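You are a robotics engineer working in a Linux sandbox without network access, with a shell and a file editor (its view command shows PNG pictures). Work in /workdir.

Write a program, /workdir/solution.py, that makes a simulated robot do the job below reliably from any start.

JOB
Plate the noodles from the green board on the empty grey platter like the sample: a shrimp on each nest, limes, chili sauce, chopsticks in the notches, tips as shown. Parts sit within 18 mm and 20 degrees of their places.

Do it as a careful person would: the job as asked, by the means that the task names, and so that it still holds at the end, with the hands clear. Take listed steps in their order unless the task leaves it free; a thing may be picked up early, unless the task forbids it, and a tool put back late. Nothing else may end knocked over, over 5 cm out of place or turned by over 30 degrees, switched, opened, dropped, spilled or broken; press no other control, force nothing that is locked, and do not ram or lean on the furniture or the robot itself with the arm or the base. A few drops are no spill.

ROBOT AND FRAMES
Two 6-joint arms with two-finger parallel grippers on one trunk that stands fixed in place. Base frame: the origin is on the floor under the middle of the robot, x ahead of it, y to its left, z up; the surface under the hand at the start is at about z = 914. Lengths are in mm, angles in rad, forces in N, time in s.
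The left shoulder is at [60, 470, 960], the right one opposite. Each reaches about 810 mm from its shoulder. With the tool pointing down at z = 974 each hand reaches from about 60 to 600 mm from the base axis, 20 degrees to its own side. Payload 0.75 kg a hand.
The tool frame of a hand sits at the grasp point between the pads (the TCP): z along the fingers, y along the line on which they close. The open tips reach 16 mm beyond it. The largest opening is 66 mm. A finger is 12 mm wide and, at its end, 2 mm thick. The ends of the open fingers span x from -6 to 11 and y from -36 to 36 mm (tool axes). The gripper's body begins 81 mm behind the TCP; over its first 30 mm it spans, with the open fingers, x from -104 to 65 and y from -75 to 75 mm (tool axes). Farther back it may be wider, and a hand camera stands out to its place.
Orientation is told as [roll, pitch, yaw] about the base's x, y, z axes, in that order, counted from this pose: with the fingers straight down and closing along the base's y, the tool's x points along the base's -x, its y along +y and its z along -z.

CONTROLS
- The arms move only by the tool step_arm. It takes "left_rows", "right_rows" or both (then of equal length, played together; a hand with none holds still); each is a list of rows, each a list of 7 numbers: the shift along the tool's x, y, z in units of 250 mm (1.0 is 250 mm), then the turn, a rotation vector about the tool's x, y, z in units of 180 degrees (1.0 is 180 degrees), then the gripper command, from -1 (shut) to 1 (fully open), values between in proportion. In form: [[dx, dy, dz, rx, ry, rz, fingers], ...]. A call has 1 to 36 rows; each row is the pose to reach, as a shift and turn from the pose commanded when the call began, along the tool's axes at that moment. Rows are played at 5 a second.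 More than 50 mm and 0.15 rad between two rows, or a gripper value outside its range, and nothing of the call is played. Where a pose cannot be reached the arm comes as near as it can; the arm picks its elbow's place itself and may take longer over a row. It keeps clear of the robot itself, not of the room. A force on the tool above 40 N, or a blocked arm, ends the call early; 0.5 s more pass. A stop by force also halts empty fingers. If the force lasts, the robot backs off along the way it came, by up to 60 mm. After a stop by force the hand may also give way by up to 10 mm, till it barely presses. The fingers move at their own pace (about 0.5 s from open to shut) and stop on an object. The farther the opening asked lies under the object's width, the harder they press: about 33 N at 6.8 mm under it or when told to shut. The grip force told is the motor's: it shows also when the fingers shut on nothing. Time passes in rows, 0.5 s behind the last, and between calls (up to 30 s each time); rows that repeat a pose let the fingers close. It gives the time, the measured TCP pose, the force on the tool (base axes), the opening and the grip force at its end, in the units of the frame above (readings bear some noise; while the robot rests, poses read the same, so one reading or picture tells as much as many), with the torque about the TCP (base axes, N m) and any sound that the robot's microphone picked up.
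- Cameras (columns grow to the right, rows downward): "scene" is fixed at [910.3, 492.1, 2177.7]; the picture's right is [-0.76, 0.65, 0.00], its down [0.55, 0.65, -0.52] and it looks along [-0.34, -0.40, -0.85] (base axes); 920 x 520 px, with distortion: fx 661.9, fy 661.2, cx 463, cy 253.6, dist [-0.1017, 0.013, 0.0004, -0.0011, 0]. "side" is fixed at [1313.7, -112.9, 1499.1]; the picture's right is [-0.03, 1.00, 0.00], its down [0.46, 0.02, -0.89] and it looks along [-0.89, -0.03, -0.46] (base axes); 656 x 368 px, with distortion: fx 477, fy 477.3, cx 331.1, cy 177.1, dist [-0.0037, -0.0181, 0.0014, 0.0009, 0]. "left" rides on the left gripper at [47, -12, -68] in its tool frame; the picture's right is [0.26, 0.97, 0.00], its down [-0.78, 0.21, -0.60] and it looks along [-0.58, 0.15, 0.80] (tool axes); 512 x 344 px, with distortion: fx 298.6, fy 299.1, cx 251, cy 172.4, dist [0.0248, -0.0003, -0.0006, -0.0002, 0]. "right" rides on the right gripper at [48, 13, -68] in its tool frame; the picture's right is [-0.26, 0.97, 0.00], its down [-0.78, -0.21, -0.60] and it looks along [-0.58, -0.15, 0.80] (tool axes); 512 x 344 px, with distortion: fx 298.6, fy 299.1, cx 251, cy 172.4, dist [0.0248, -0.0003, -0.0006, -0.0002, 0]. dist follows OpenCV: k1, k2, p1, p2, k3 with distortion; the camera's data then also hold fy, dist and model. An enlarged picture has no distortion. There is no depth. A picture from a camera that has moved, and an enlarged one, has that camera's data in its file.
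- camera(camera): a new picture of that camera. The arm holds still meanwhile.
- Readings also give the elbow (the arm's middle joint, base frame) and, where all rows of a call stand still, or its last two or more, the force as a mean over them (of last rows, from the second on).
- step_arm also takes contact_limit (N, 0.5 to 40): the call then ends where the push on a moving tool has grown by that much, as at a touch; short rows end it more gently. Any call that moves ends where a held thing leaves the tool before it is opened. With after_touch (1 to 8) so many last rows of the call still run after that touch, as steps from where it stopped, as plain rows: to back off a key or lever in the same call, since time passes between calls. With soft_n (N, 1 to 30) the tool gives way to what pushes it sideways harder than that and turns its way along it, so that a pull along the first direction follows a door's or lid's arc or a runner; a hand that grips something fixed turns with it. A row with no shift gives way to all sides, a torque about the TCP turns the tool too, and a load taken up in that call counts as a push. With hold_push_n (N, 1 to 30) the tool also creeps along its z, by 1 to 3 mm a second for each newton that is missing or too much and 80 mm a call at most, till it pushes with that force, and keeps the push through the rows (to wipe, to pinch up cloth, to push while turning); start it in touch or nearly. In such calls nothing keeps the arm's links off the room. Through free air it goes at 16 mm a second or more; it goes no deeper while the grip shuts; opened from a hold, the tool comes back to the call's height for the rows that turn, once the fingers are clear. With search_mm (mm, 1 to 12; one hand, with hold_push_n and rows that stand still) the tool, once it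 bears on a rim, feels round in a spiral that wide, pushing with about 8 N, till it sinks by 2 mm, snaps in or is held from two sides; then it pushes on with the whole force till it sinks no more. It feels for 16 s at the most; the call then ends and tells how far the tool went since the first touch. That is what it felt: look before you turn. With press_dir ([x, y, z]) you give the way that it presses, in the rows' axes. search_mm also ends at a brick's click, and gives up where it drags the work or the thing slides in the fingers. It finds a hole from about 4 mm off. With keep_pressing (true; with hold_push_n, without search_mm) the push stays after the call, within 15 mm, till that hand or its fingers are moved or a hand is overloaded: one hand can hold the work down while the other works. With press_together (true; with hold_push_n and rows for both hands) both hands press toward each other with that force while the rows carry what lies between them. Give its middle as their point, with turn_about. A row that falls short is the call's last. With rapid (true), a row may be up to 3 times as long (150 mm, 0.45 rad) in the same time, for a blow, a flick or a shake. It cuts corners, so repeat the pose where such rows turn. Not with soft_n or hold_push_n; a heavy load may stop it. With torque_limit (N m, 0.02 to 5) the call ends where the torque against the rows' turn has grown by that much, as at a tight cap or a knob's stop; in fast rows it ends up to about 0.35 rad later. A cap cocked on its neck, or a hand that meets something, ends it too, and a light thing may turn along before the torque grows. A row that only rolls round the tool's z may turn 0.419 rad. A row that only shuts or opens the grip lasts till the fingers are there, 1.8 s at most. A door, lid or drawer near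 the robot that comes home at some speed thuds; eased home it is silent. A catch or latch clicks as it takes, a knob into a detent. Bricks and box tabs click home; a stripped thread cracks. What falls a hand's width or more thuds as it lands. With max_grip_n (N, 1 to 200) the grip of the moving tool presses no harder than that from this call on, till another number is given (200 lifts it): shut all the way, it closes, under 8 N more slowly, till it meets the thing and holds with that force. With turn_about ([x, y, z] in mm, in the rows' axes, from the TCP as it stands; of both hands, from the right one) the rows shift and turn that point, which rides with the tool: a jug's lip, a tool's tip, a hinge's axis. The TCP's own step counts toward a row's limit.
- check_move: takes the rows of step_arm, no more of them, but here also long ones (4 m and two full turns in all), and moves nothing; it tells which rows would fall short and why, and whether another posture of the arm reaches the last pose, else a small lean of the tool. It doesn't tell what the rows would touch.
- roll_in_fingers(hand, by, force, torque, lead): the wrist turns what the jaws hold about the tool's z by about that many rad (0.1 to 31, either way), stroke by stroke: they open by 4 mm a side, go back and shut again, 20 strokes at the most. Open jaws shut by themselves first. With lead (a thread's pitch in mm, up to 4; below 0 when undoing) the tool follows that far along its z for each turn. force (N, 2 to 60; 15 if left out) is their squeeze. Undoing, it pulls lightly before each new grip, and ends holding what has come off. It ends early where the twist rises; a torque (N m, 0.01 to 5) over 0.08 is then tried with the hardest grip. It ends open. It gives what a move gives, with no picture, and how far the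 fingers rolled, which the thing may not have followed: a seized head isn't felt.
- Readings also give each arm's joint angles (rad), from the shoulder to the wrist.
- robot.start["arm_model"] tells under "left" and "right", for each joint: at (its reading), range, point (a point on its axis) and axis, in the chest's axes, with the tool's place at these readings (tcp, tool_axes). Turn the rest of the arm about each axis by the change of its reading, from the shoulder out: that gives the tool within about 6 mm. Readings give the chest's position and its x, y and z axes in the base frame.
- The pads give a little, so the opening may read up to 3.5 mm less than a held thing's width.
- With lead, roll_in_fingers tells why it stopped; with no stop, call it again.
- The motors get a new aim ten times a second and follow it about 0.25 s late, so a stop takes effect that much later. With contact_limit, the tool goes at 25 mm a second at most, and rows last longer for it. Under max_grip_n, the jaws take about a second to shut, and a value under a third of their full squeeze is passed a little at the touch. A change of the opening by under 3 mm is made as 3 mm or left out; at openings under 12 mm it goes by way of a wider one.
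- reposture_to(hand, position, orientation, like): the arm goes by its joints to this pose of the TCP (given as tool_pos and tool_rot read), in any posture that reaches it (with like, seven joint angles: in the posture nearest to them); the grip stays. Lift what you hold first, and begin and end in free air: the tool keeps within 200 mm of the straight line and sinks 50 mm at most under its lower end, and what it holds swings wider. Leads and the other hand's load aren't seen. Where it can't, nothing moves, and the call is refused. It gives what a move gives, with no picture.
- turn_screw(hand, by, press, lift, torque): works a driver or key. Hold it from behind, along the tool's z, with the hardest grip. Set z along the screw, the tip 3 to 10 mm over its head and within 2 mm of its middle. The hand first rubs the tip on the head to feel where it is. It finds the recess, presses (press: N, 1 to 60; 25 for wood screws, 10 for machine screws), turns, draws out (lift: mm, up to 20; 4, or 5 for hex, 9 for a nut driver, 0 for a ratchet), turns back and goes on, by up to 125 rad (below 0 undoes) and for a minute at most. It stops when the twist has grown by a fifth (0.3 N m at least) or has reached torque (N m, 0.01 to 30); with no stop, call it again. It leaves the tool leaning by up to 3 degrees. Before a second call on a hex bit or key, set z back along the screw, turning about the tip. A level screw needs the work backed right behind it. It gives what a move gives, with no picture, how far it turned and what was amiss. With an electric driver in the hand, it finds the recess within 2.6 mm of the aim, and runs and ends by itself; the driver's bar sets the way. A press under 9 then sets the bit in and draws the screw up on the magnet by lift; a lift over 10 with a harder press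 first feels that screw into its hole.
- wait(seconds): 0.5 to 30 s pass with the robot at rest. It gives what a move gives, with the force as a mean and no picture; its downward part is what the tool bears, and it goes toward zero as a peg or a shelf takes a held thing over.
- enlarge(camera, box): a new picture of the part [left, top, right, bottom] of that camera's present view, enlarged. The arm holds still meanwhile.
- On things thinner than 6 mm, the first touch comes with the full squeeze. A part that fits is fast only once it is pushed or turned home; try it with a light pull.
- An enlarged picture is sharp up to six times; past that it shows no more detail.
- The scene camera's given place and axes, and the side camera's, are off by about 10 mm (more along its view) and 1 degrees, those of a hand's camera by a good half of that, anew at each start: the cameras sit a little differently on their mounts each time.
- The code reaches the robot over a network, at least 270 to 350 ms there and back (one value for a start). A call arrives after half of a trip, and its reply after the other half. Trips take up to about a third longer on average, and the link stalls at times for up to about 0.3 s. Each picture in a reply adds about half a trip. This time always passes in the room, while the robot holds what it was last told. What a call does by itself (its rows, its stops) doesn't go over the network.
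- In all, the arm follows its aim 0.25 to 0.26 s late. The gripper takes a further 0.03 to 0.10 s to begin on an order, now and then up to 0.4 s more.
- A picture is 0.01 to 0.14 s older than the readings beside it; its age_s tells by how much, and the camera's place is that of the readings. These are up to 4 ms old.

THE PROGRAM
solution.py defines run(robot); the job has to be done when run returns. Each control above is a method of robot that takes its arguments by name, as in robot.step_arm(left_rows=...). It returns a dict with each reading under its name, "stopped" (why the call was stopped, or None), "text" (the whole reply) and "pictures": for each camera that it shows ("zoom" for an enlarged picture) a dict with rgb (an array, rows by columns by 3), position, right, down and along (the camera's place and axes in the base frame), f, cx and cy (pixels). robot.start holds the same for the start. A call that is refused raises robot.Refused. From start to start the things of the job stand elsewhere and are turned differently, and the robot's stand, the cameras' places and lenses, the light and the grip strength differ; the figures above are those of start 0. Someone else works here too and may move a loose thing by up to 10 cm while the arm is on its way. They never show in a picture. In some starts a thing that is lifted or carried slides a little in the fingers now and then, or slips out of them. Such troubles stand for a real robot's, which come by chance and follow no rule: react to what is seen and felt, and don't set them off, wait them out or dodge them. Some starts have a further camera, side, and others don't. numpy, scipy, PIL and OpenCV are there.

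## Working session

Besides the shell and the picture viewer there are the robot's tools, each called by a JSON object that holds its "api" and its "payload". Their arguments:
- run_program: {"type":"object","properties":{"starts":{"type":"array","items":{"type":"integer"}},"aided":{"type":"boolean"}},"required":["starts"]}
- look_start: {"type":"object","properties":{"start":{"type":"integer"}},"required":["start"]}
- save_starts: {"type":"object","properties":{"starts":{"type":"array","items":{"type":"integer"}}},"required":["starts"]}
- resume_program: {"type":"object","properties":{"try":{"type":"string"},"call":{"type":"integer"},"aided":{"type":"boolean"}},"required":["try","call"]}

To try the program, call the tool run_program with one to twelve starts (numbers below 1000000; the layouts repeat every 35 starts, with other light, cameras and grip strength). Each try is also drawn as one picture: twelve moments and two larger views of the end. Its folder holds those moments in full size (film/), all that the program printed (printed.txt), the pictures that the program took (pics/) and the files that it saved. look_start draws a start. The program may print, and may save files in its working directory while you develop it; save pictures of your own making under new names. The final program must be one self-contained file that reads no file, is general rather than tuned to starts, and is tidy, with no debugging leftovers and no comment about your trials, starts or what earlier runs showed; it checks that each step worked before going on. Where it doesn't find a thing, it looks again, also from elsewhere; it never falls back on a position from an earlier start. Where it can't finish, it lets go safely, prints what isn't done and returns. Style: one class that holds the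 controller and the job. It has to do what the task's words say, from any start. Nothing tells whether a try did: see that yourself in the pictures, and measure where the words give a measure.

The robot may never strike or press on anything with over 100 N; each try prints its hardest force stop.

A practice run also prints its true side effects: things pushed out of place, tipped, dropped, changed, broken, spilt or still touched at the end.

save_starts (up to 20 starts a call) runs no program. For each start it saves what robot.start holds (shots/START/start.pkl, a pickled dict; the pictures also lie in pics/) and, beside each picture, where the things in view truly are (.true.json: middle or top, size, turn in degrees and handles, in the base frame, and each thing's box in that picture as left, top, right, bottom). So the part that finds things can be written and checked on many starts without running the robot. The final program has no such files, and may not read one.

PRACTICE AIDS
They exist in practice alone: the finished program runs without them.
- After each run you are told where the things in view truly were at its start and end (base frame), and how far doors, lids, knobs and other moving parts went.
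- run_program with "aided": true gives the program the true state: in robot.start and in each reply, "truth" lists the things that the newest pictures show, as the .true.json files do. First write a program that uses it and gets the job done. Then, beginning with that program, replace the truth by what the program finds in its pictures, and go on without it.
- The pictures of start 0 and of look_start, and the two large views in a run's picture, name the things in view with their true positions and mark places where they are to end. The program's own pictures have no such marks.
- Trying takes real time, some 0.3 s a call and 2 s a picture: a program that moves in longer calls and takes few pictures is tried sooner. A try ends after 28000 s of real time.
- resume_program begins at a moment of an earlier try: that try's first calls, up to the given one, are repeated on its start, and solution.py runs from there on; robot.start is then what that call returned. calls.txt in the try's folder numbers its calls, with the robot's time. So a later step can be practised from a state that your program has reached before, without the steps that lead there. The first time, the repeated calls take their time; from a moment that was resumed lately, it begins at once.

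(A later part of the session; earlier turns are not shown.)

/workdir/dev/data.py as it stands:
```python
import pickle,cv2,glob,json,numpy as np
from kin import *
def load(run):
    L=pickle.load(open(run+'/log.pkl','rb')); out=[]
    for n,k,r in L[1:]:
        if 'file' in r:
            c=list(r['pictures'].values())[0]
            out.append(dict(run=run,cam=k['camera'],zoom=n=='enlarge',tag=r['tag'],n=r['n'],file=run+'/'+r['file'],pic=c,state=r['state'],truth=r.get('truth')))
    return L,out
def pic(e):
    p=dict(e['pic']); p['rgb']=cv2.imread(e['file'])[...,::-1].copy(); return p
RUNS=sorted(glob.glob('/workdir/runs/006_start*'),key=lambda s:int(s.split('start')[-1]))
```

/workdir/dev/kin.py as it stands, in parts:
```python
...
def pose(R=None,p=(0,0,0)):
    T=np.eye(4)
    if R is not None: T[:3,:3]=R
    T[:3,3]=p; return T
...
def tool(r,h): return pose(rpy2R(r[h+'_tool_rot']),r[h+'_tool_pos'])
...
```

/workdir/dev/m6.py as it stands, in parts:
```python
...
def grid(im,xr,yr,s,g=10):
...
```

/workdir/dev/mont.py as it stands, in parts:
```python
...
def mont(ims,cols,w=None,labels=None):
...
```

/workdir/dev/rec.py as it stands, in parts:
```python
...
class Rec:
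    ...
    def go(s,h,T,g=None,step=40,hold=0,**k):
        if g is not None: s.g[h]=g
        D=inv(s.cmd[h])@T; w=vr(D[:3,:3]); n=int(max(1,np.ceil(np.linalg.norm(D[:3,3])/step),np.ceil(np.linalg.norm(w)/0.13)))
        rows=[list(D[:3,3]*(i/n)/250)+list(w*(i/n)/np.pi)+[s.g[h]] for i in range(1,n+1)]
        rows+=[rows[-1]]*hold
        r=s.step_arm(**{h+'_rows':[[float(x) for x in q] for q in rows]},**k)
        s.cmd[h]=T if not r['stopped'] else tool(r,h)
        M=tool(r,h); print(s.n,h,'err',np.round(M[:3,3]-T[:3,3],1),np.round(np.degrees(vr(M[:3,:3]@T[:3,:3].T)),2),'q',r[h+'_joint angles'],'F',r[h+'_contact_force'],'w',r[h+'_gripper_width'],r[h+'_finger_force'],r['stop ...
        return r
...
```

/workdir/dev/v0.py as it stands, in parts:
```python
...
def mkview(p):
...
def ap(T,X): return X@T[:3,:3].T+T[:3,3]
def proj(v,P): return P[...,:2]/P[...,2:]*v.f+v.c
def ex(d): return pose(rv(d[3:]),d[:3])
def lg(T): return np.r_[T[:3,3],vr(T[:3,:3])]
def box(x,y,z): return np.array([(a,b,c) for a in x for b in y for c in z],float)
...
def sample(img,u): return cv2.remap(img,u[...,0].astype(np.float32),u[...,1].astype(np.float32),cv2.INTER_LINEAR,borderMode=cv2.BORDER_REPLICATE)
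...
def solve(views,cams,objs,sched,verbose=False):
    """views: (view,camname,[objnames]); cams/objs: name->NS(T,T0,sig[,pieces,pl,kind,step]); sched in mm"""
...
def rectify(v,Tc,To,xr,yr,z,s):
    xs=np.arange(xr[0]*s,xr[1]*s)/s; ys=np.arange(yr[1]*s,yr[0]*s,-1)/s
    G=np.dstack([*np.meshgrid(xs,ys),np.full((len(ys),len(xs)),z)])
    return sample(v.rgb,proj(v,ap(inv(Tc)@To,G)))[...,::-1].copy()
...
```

View /workdir/dev/a.png

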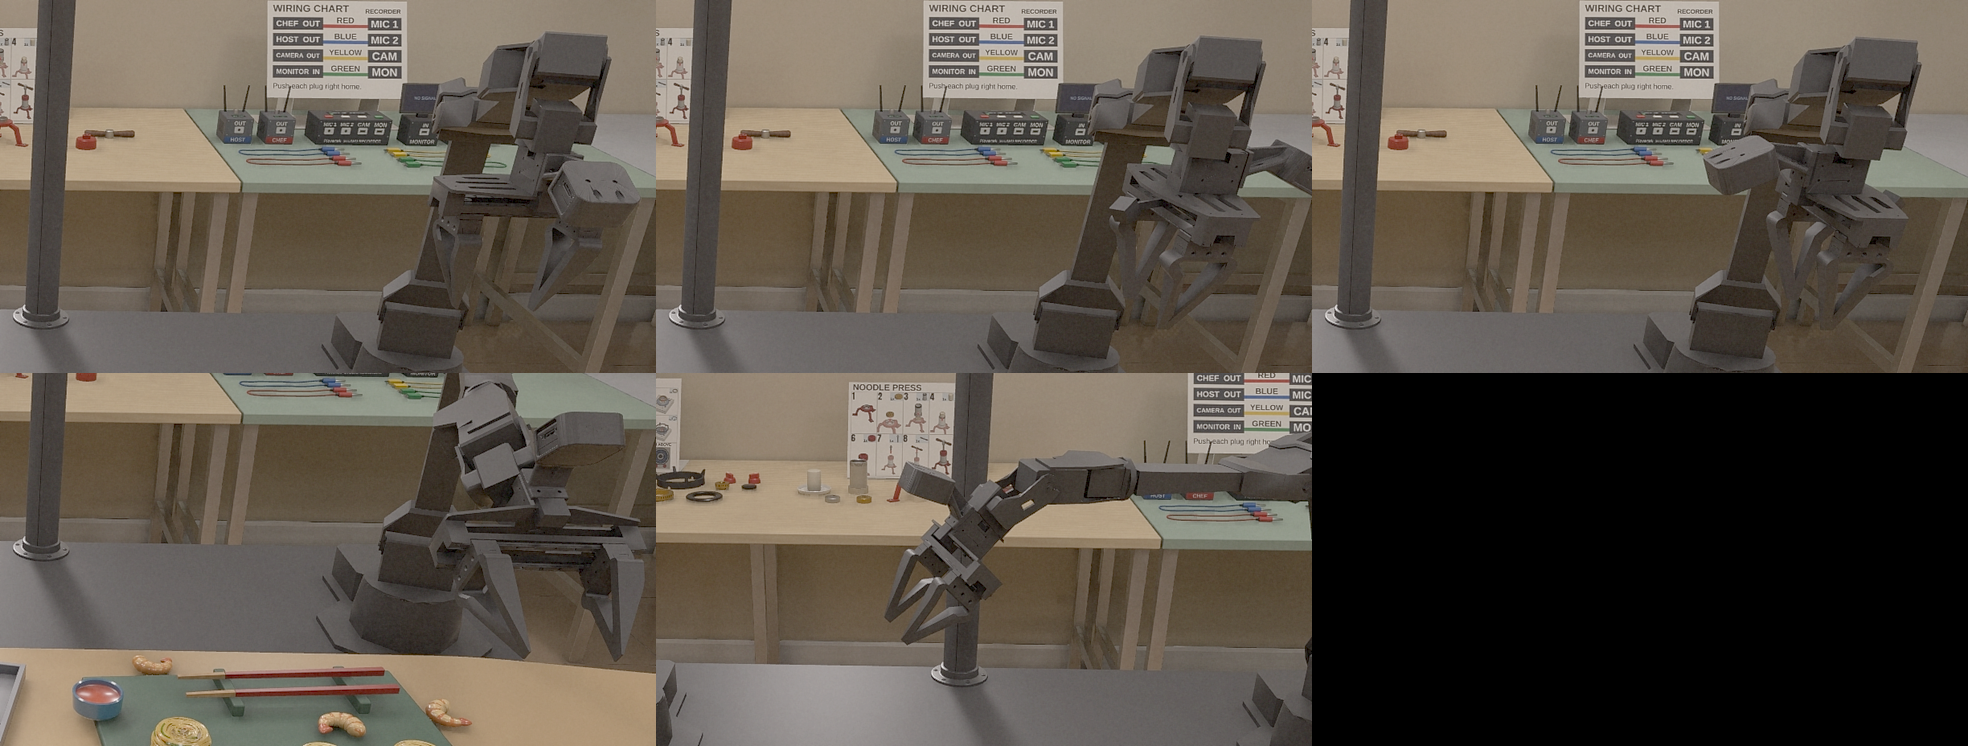

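View /workdir/dev/b.png

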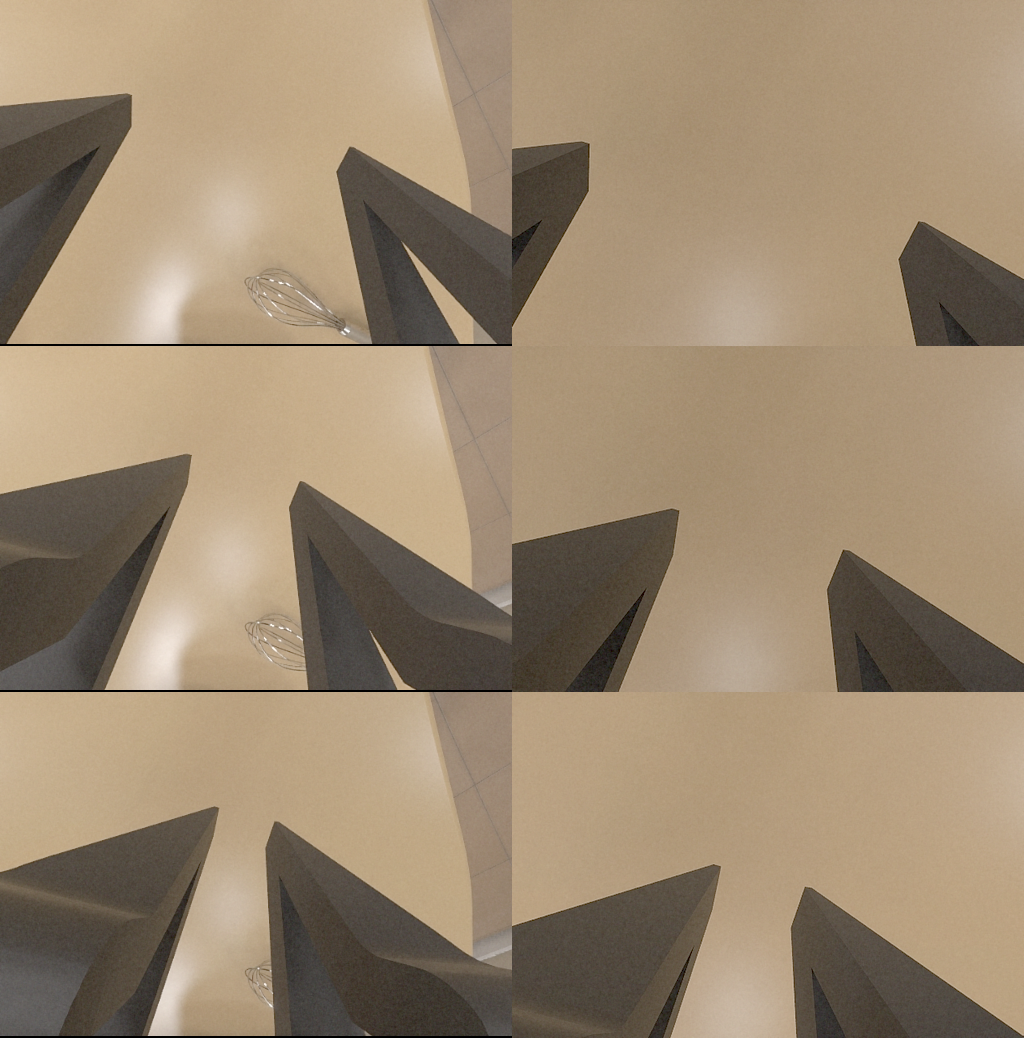

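```bash
cd /workdir/dev; cat > f1.py <<'E'
from v0 import *; from mont import mont
from scipy.optimize import least_squares
np.set_printoptions(linewidth=200,suppress=True,precision=2)
# finger silhouette points: threshold, subpixel along normals
def finger(p,w,s):
    xa,xb,xc,xd,t0,t1,xe,xf,y0,y1,xg,zt=p
    P=np.array([[xa,y0,zt],[xb,y0,zt],[xg,y0+t0,zt],[xb,y0+t0,zt],[xc,y1,-30],[xd,y1,-30],[xe,t1,-30],[xf,t1,-30]])
    P[:,1]=s*(P[:,1]+w/2); return P
obs=[]
def add(p,st,h,key):
    v=mkview(p); X=inv(tool(st,h))@v.T; g=np.log(cv2.GaussianBlur(v.rgb.astype(np.float32).sum(2),(0,0),.7)+10)
    obs.append(NS(v=v,X=X,w=st[h+'_gripper_width'],g=g,lin=v.rgb.astype(np.float32).sum(2),key=key))
for s in(0,9,12):
    L,E=load(f'/workdir/runs/007_start{s}')
    for e in E:
        if e['tag'].startswith('fing') and e['tag']!='fingers4': add(pic(e),e['state'],e['cam'],(s,e['cam']))
for s in range(1,40):
    if s in(9,12): continue
    S=pickle.load(open(f'/workdir/shots/{s}/start.pkl','rb'))
    for h in('left','right'): add(S['pictures'][h],S,h,(s,h))
keys=sorted({o.key for o in obs}); print(len(keys)); 
for h in('left','right'): print(h,np.array([lg(o.X) for o in obs if o.key[1]==h]).mean(0),np.array([lg(o.X) for o in obs if o.key[1]==h]).std(0))
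par=np.array([-3,9,-14,20,2,18,-10,14,0,0,-3,16.]); eye={k:np.zeros(6) for k in keys}
def meas(o,L):
    out=[]
    for s in(-1,1):
        P=finger(par,o.w,s); q=proj(o.v,ap(inv(o.X@ex(eye[o.key])),P)); H=ConvexHull(q).vertices
        for i,j in zip(H,np.roll(H,-1)):
            if i>3 and j>3: continue
            d=q[j]-q[i]; l=np.linalg.norm(d); n=np.array([d[1],-d[0]])/l
            if l<6: continue
            t=np.arange(2.5,l-2,5)/l; u=q[i]+t[:,None]*d
            z=1/((1-t)/ap(inv(o.X),P[i])[2]+t/ap(inv(o.X),P[j])[2]); tt=t*z/ap(inv(o.X),P[j])[2]; Z=P[i,2]+tt*(P[j,2]-P[i,2])
            u=u[((u>6)&(u<o.v.size-7)).all(1)&(Z>-22)]
            if not len(u): continue
            ss=np.arange(-L-3,L+4.); F=sample(o.lin,u[:,None]+ss[:,None]*n); G=sample(o.g,u[:,None]+ss[:,None]*n)
            D=(G[:,4:]-G[:,:-4])[:,1:-1]*(G[:,1:-5]<np.log(200)); k=D.argmax(1); r=np.arange(len(u)); ok=D[r,k]>.5
            W=np.stack([F[r,k+m] for m in range(7)],1); a=W[:,:1]; b=W[:,-1:]
            off=ss[k+3]+3.5-np.clip((W-a)/np.maximum(b-a,1),0,1).sum(1)
            if ok.any(): out.append((s,i,j,(u+off[:,None]*n)[ok]))
    return out
def resid(o,m,par,e):
    Q={s:proj(o.v,ap(inv(o.X@ex(e)),finger(par,o.w,s))) for s in(-1,1)}; R=[np.zeros(0)]
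    for s,i,j,u in m:
        d=Q[s][j]-Q[s][i]; R.append((u-Q[s][i])@np.array([d[1],-d[0]])/np.linalg.norm(d)*300/o.v.f)
    return np.concatenate(R)
sig=np.array([5,5,7,.008,.008,.008])
for it,L in enumerate([45,35,30,25,20,20,15,12,8,8,6,4,4,3,3,3,3]):
    n=len(par); H=np.zeros((n+6*len(keys),)*2); g=np.zeros(len(H)); allr=[]
    for o in obs:
        m=meas(o,L); e=eye[o.key]; r=resid(o,m,par,e)
        if not len(r): continue
        J=np.c_[np.array([(resid(o,m,par+d*1e-4,e)-r)/1e-4 for d in np.eye(n)]).T,np.array([(resid(o,m,par,e+d*1e-6)-r)/1e-6 for d in np.eye(6)]).T]
        sg=max(L/8,.4); w=1/(1+(r/sg/2)**2)/sg**2/10; k=keys.index(o.key); ix=np.r_[np.arange(n),n+6*k+np.arange(6)]
        H[np.ix_(ix,ix)]+=J.T@(J*w[:,None]); g[ix]-=J.T@(w*r); allr.append(r); o.r=r
    H[:n,:n]+=np.eye(n)/9; H[11,11]+=1e3; H[8,8]+=0
    for k,key in enumerate(keys): ix=n+6*k+np.arange(6); H[ix,ix]+=1/sig**2; g[ix]-=eye[key]/sig**2
    d=np.linalg.solve(H,g); par+=d[:n]
    for k,key in enumerate(keys): eye[key]+=d[n+6*k:n+6*k+6]
    print(L,par,np.median(abs(np.concatenate(allr))).round(3))
Ee=np.array([eye[k] for k in keys]); print('mean',Ee.mean(0)*[1,1,1,57,57,57],'std',Ee.std(0)*[1,1,1,57,57,57])
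P=np.linalg.inv(H); print(np.sqrt(np.diag(P))[:n+18])
for k in keys:
    if k[0] in(0,3,7,9,12,20,28,31): print(k,eye[k]*[1,1,1,57,57,57],[round(float(np.median(abs(o.r))),2) for o in obs if o.key==k])
pickle.dump((par,eye),open('f1.pkl','wb'))
ims=[]
for o in obs[:8]+obs[48:56]:
    im=(255*(o.v.rgb[...,::-1]/255.)**.6).astype(np.uint8).copy()
    for s in(-1,1):
        q=proj(o.v,ap(inv(o.X@ex(eye[o.key])),finger(par,o.w,s))); cv2.polylines(im,[np.round(q[ConvexHull(q).vertices]*8).astype(np.int32)],True,(0,255,0),1,cv2.LINE_AA,3)
    ims.append(im)
cv2.imwrite('a.png',mont(ims,4,450))
E
time python f1.py
```

```text
80
left [ 47.49 -12.67 -67.23  -0.54  -0.42   1.26] [0.34 0.38 0.19 0.   0.   0.  ]
right [ 47.67  12.67 -68.05  -0.45  -0.58   1.76] [0.59 0.43 0.29 0.   0.   0.  ]
45 [ -2.47   7.25 -17.62  20.87   3.29  21.59 -10.    15.46   0.11   3.46  -3.    16.  ] 11.645
35 [ -2.25   7.31 -19.3   20.66   2.71  20.9  -10.    17.09  -0.01   4.67  -3.    16.  ] 2.082
30 [ -2.24   7.59 -19.12  19.94   2.18  20.87 -10.    17.11  -0.03   4.68  -3.    16.  ] 0.504
25 [ -2.29   7.68 -19.06  19.68   1.93  22.01 -10.    16.84  -0.03   4.64  -3.    16.  ] 0.382
20 [ -2.25   7.72 -18.98  19.26   1.78  22.52 -10.    16.7   -0.04   4.62  -3.    16.  ] 0.315
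20 [ -2.19   7.76 -18.94  18.83   1.8   22.58 -10.    16.74  -0.04   4.62  -3.    16.  ] 0.26
15 [ -2.19   7.77 -18.84  18.16   1.81  22.45 -10.    16.79  -0.02   4.59  -3.    16.  ] 0.257
12 [ -2.18   7.77 -18.76  17.37   1.81  22.33 -10.    16.84  -0.01   4.57  -3.    16.  ] 0.225
8 [ -2.17   7.78 -18.64  16.15   1.82  22.15 -10.    16.91  -0.01   4.52  -3.    16.  ] 0.205
8 [ -2.16   7.79 -18.61  14.97   1.81  22.11 -10.    16.92  -0.01   4.51  -3.    16.01] 0.174
6 [ -2.15   7.8  -18.55  13.44   1.82  22.02 -10.    16.96  -0.01   4.49  -3.    16.01] 0.171
4 [ -2.13   7.82 -18.49  11.24   1.82  21.95 -10.    17.    -0.01   4.46  -3.    16.01] 0.154
4 [ -2.13   7.82 -18.47   9.14   1.82  21.93 -10.    17.01  -0.01   4.46  -3.    16.01] 0.138
3 [ -2.12   7.82 -18.46   6.78   1.82  21.91 -10.    17.02  -0.01   4.45  -3.    16.01] 0.137
3 [ -2.12   7.82 -18.46   4.46   1.82  21.9  -10.    17.02  -0.01   4.45  -3.    16.01] 0.13
3 [ -2.13   7.81 -18.47   2.29   1.82  21.9  -10.    17.01  -0.01   4.45  -3.    16.01] 0.129
3 [ -2.14   7.8  -18.48   0.27   1.82  21.9  -10.    17.01  -0.01   4.45  -3.    16.01] 0.129
mean [ 0.52  0.11 -0.24 -0.    0.05 -0.01] std [3.86 3.07 6.58 0.29 0.27 0.31]
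[0.57 0.57 0.58 2.94 0.09 0.18 3.   0.57 0.02 0.05 3.   0.03 0.22 0.45 0.35 0.   0.   0.   0.24 0.46 0.36 0.   0.   0.   0.48 0.52 0.39 0.   0.   0.  ]
(0, 'left') [ 2.42 -0.4   2.96  0.77  0.65  0.44] [0.15, 0.16, 0.17, 0.11, 0.13, 0.4, 0.46, 0.4]
(0, 'right') [ 3.87  4.76 -4.49  0.62  0.38  0.55] [0.1, 0.2, 0.28, 0.08, 0.2, 0.14, 0.14, 0.19]
(3, 'left') [  2.27   4.06 -13.8   -0.04   0.14  -0.12] [0.09]
(3, 'right') [ 2.04  2.15  7.45 -0.28  0.2   0.01] [0.09]
(7, 'left') [-1.38  3.27 -1.22  0.05 -0.19  0.23] [0.09]
(7, 'right') [-2.41  2.15  1.7  -0.35 -0.    0.32] [0.08]
(9, 'left') [ 5.67 -0.04 -5.37  0.28 -0.15 -0.23] [0.09, 0.33, 0.22, 0.15, 0.18, 0.2, 0.24, 0.14]
(9, 'right') [ 4.31  0.81  2.05 -0.06  0.65  0.34] [0.38, 0.34, 0.78, 0.19, 0.32, 0.24, 0.54, 0.77]
(12, 'left') [-4.26  3.8  10.43 -0.16 -0.01  0.45] [0.29, 0.2, 0.38, 0.21, 0.22, 0.15, 0.56, 0.61]
(12, 'right') [0.3  0.99 4.83 0.27 0.32 0.08] [0.2, 0.17, 0.16, 0.08, 0.1, 0.2, 0.17, 0.15]
(20, 'left') [  0.11   6.4  -14.52  -0.34   0.2   -0.8 ] [0.12]
(20, 'right') [-2.47  1.63 -1.45 -0.08  0.1   0.24] [0.1]
(28, 'left') [-1.74 -2.28 -7.06 -0.33  0.27 -0.21] [0.11]
(28, 'right') [-6.14  2.4  -3.29 -0.29 -0.25 -0.44] [0.08]
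(31, 'left') [-0.8  -2.02  4.84  0.35  0.05  0.12] [0.08]
(31, 'right') [-0.51 -0.55  0.27  0.17 -0.01  0.4 ] [0.1]
real	0m14.177s
user	0m13.566s
sys	0m0.950s
```

View /workdir/dev/a.png

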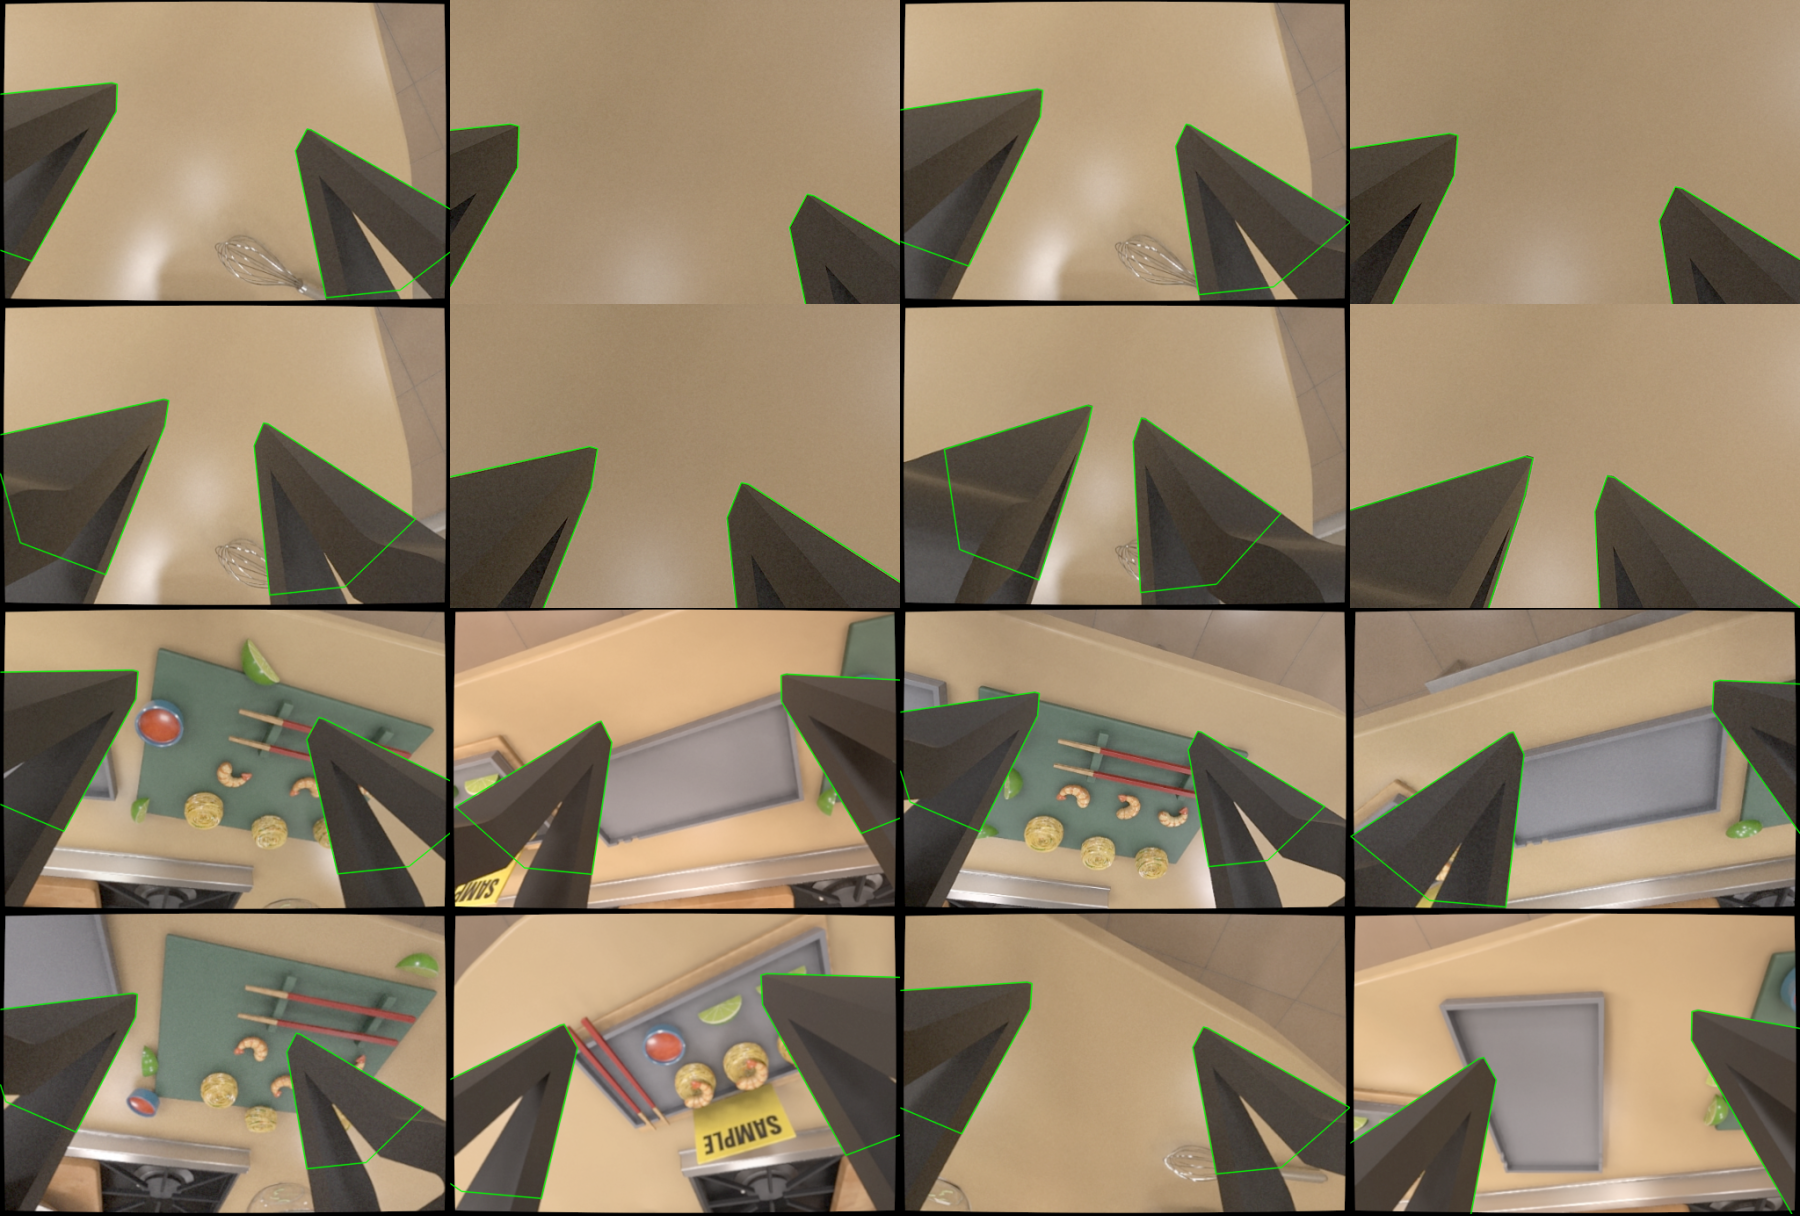

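```bash
cd /workdir/dev; cat > f2.py <<'E'
src=open('f1.py').read().split("sig=np.array([5,5,7")[0]; exec(src)
par,eye=pickle.load(open('f1.pkl','rb')); par[3]=17
for key in keys:
    if key[0] not in(0,9,12): continue
    O=[o for o in obs if o.key==key]; M=[meas(o,4) for o in O]; W0=[o.w for o in O]
    def f(x):
        R=[]
        for i,(o,m) in enumerate(zip(O,M)):
            k=i//2; o.w=W0[i]+(x[6+2*k] if k else 0); X=o.X; o.X=pose(None,[0,-(x[7+2*k] if k else 0),0])@X; R.append(resid(o,m,par,x[:6]*[1,1,1,.01,.01,.01])); o.X=X
        return np.r_[np.concatenate(R)/.3/3,x[:6]/[4,4,7,.5,.5,.5],x[6:]/3]
    r=least_squares(f,np.r_[eye[key]*[1,1,1,100,100,100],np.zeros(8)],loss='cauchy'); print(key,r.x[:6]*[1,1,1,.57,.57,.57],'dw',r.x[8::2],'dy',r.x[9::2],W0[::2],np.median(abs(r.fun))*.9)
E
python f2.py
```

```text
80
left [ 47.49 -12.67 -67.23  -0.54  -0.42   1.26] [0.34 0.38 0.19 0.   0.   0.  ]
right [ 47.67  12.67 -68.05  -0.45  -0.58   1.76] [0.59 0.43 0.29 0.   0.   0.  ]
(0, 'left') [ 2.75 -0.29  2.87  0.81  0.48  0.47] dw [ 0.14 -0.15  0.05] dy [0.02 0.03 0.14] [66.1, 49.9, 33.1, 17.1] 0.18313783988504068
(0, 'right') [ 4.14  4.75 -4.54  0.62  0.24  0.55] dw [0.21 0.07 0.  ] dy [-0.04  0.06  0.08] [66.1, 49.9, 33.1, 17.1] 0.11803677717990747
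(9, 'left') [ 5.59 -0.04 -5.38  0.28 -0.09 -0.24] dw [ 0.07 -0.08  0.01] dy [ 0.08  0.08 -0.05] [66.0, 49.9, 33.0, 16.9] 0.14692570980171787
(9, 'right') [ 4.42  0.85  1.74 -0.07  0.55  0.37] dw [ 0.46  0.23 -0.07] dy [-0.17 -0.12 -0.02] [66.0, 49.9, 33.0, 16.9] 0.29429470657000306
(12, 'left') [-4.37  3.8  10.41 -0.15  0.05  0.44] dw [ 0.09  0.04 -0.04] dy [ 0.02  0.06 -0.14] [66.0, 49.9, 33.0, 16.9] 0.2498722281412617
(12, 'right') [0.63 0.91 4.89 0.24 0.15 0.09] dw [ 0.06 -0.07  0.07] dy [0.05 0.08 0.14] [66.0, 49.9, 33.0, 16.9] 0.11487838976784519
```

```bash
cd /workdir/dev; cat > s2.py <<'E'
import json,glob,numpy as np
np.set_printoptions(linewidth=200,suppress=True,precision=1)
A=[];B=[]
for s in range(35):
    T={}
    for c in('scene','side','left','right'):
        for t in json.load(open(f'/workdir/shots/{s}/pics/000_{c}.true.json'))['things']: T[t['name'],tuple(t['centre'])]=t
    T=list(T.values()); b=[t for t in T if 'board' in t['name']]
    if not b: continue
    b=b[0]; a=np.radians(b['yaw']); R=np.array([[np.cos(a),-np.sin(a)],[np.sin(a),np.cos(a)]])
    ch=sorted([(*((np.array(t['centre'][:2])-b['centre'][:2])@R)[::-1],(t['yaw']-b['yaw'])%360) for t in T if 'chop' in t['name']])
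    if len(ch)==2: A.append(np.ravel(ch))
    B.append([*b['centre'][:2],b['yaw']])
A=np.array(A); print(len(A),A.mean(0),A.std(0),A.min(0),A.max(0)); B=np.array(B); print(B.min(0),B.max(0))
E
python s2.py; cat > s3.py <<'E'
from shapes0 import *; from mont import mont; from m6 import grid
ims=[]
for s in(0,9,12):
    cams,objs,out=pickle.load(open(f'm8_{s}.pkl','rb')); L,P=load(f'/workdir/runs/006_start{s}')
    v=mkview(pic([e for e in P if e['tag']=='board'][0]))
    ims.append(grid(rectify(v,cams['s'].T,objs['board'].T,(-150,110),(-130,-20),24,3.5),(-150,110),(-130,-20),3.5))
L,E=load('/workdir/runs/007_start0')
for e in E:
    if e['tag']=='body4':
        v=mkview(pic(e)); T=tool(e['state'],'left')@pose(rx(np.pi/2)); ims.append(grid((255*(rectify(v,v.T,T,(-150,110),(-240,30),0,2.5)/255.)**.5).astype(np.uint8),(-150,110),(-240,30),2.5,20))
        print((inv(tool(e['state'],'left'))@v.T)[:3,3])
cv2.imwrite('a.png',mont([np.vstack(ims[:2]),ims[3]],2))
E
python s3.py
```

```text
31 [-90.9 -35.1 270.  -54.9 -35.  270. ] [0.5 0.6 0.  0.5 0.6 0. ] [-92.  -36.  270.  -55.9 -36.  270. ] [-89.9 -33.8 270.  -54.1 -34.  270. ]
[411. 125. -98.] [509. 370. -75.]
[-498.9208776  1020.90828854  -66.86833551]
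```

View /workdir/dev/a.png

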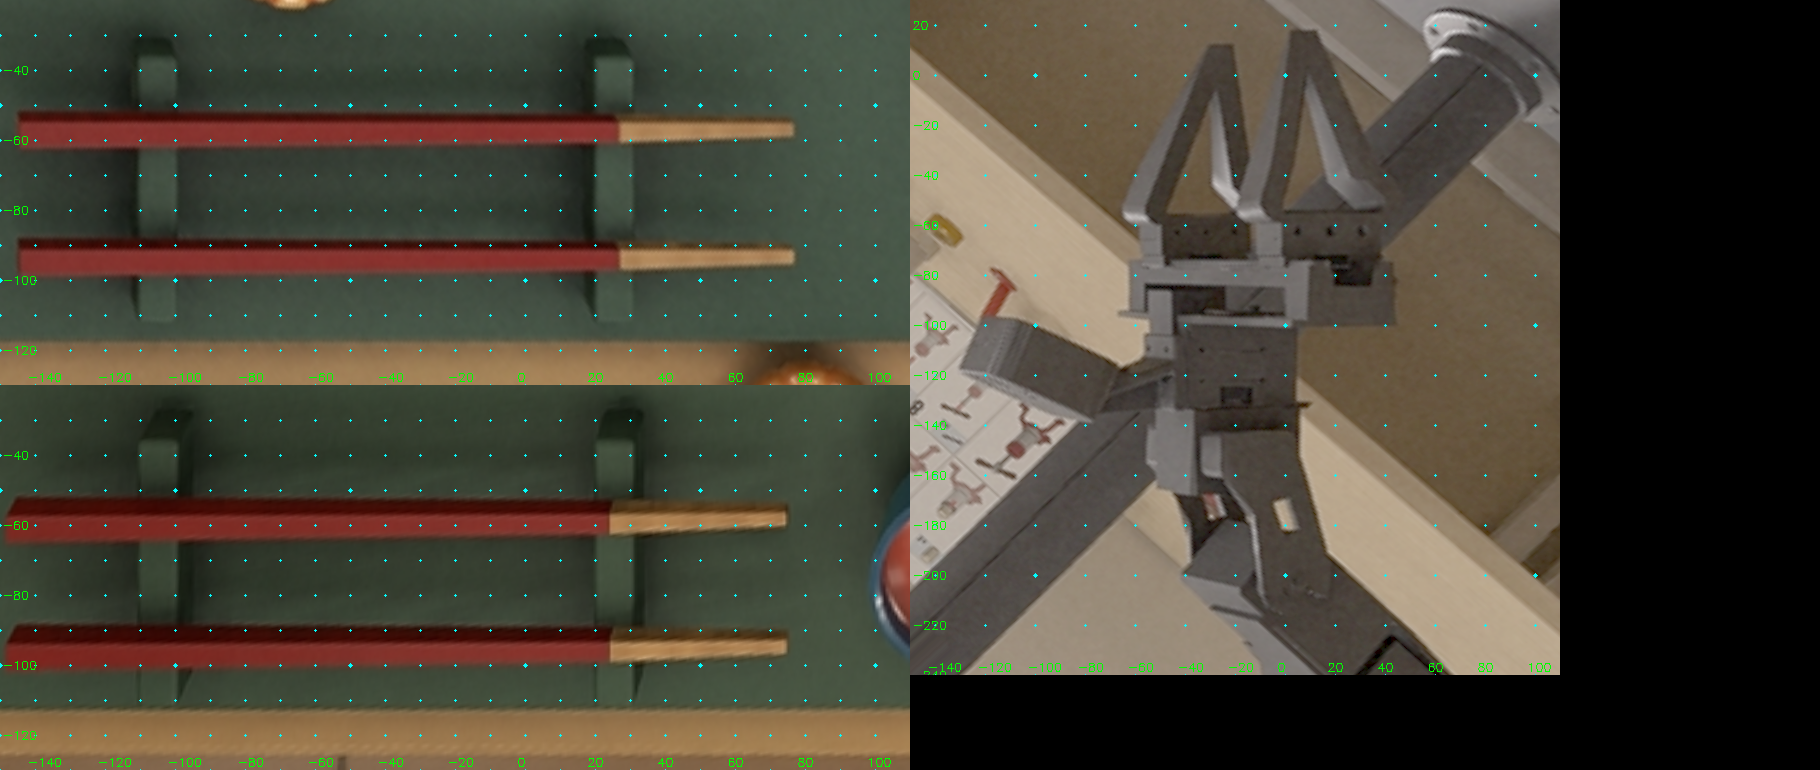

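```bash
cd /workdir/dev; cat > s4.py <<'E'
from shapes0 import *; from mont import mont
ims=[]
B=[box((-25,25),(-75,75),(-100,-76)),box((25,65),(-15,15),(-105,-81)),box((-120,-30),(-22,22),(-140,-97))]
for s in(9,12):
  L,E=load(f'/workdir/runs/007_start{s}')
  for e in E:
    if e['tag'] in('body1','body4','body3'):
        v=mkview(pic(e)); T=inv(v.T)@tool(e['state'],'left'); c=proj(v,ap(T,np.array([0,0,-70.])))
        M=np.array([[2.2,0,300-2.2*c[0]],[0,2.2,300-2.2*c[1]]]); im=cv2.warpAffine((255*(v.rgb[...,::-1]/255.)**.5).astype(np.uint8),M,(600,600),flags=cv2.INTER_CUBIC)
        for b in B:
            q=proj(v,ap(T,b))@M[:,:2].T+M[:,2]
            for i in range(8):
                for k in(1,2,4):
                    if i&k: cv2.line(im,tuple(q[i].astype(int)),tuple(q[i^k].astype(int)),(0,255,0),1)
        for y in(-33,33): cv2.circle(im,tuple((proj(v,ap(T,np.array([3,y,16.])))@M[:,:2].T+M[:,2]).astype(int)),3,(0,0,255),-1)
        ims.append(im)
cv2.imwrite('a.png',mont(ims,3))
E
python s4.py
```

```text
(no output)
```

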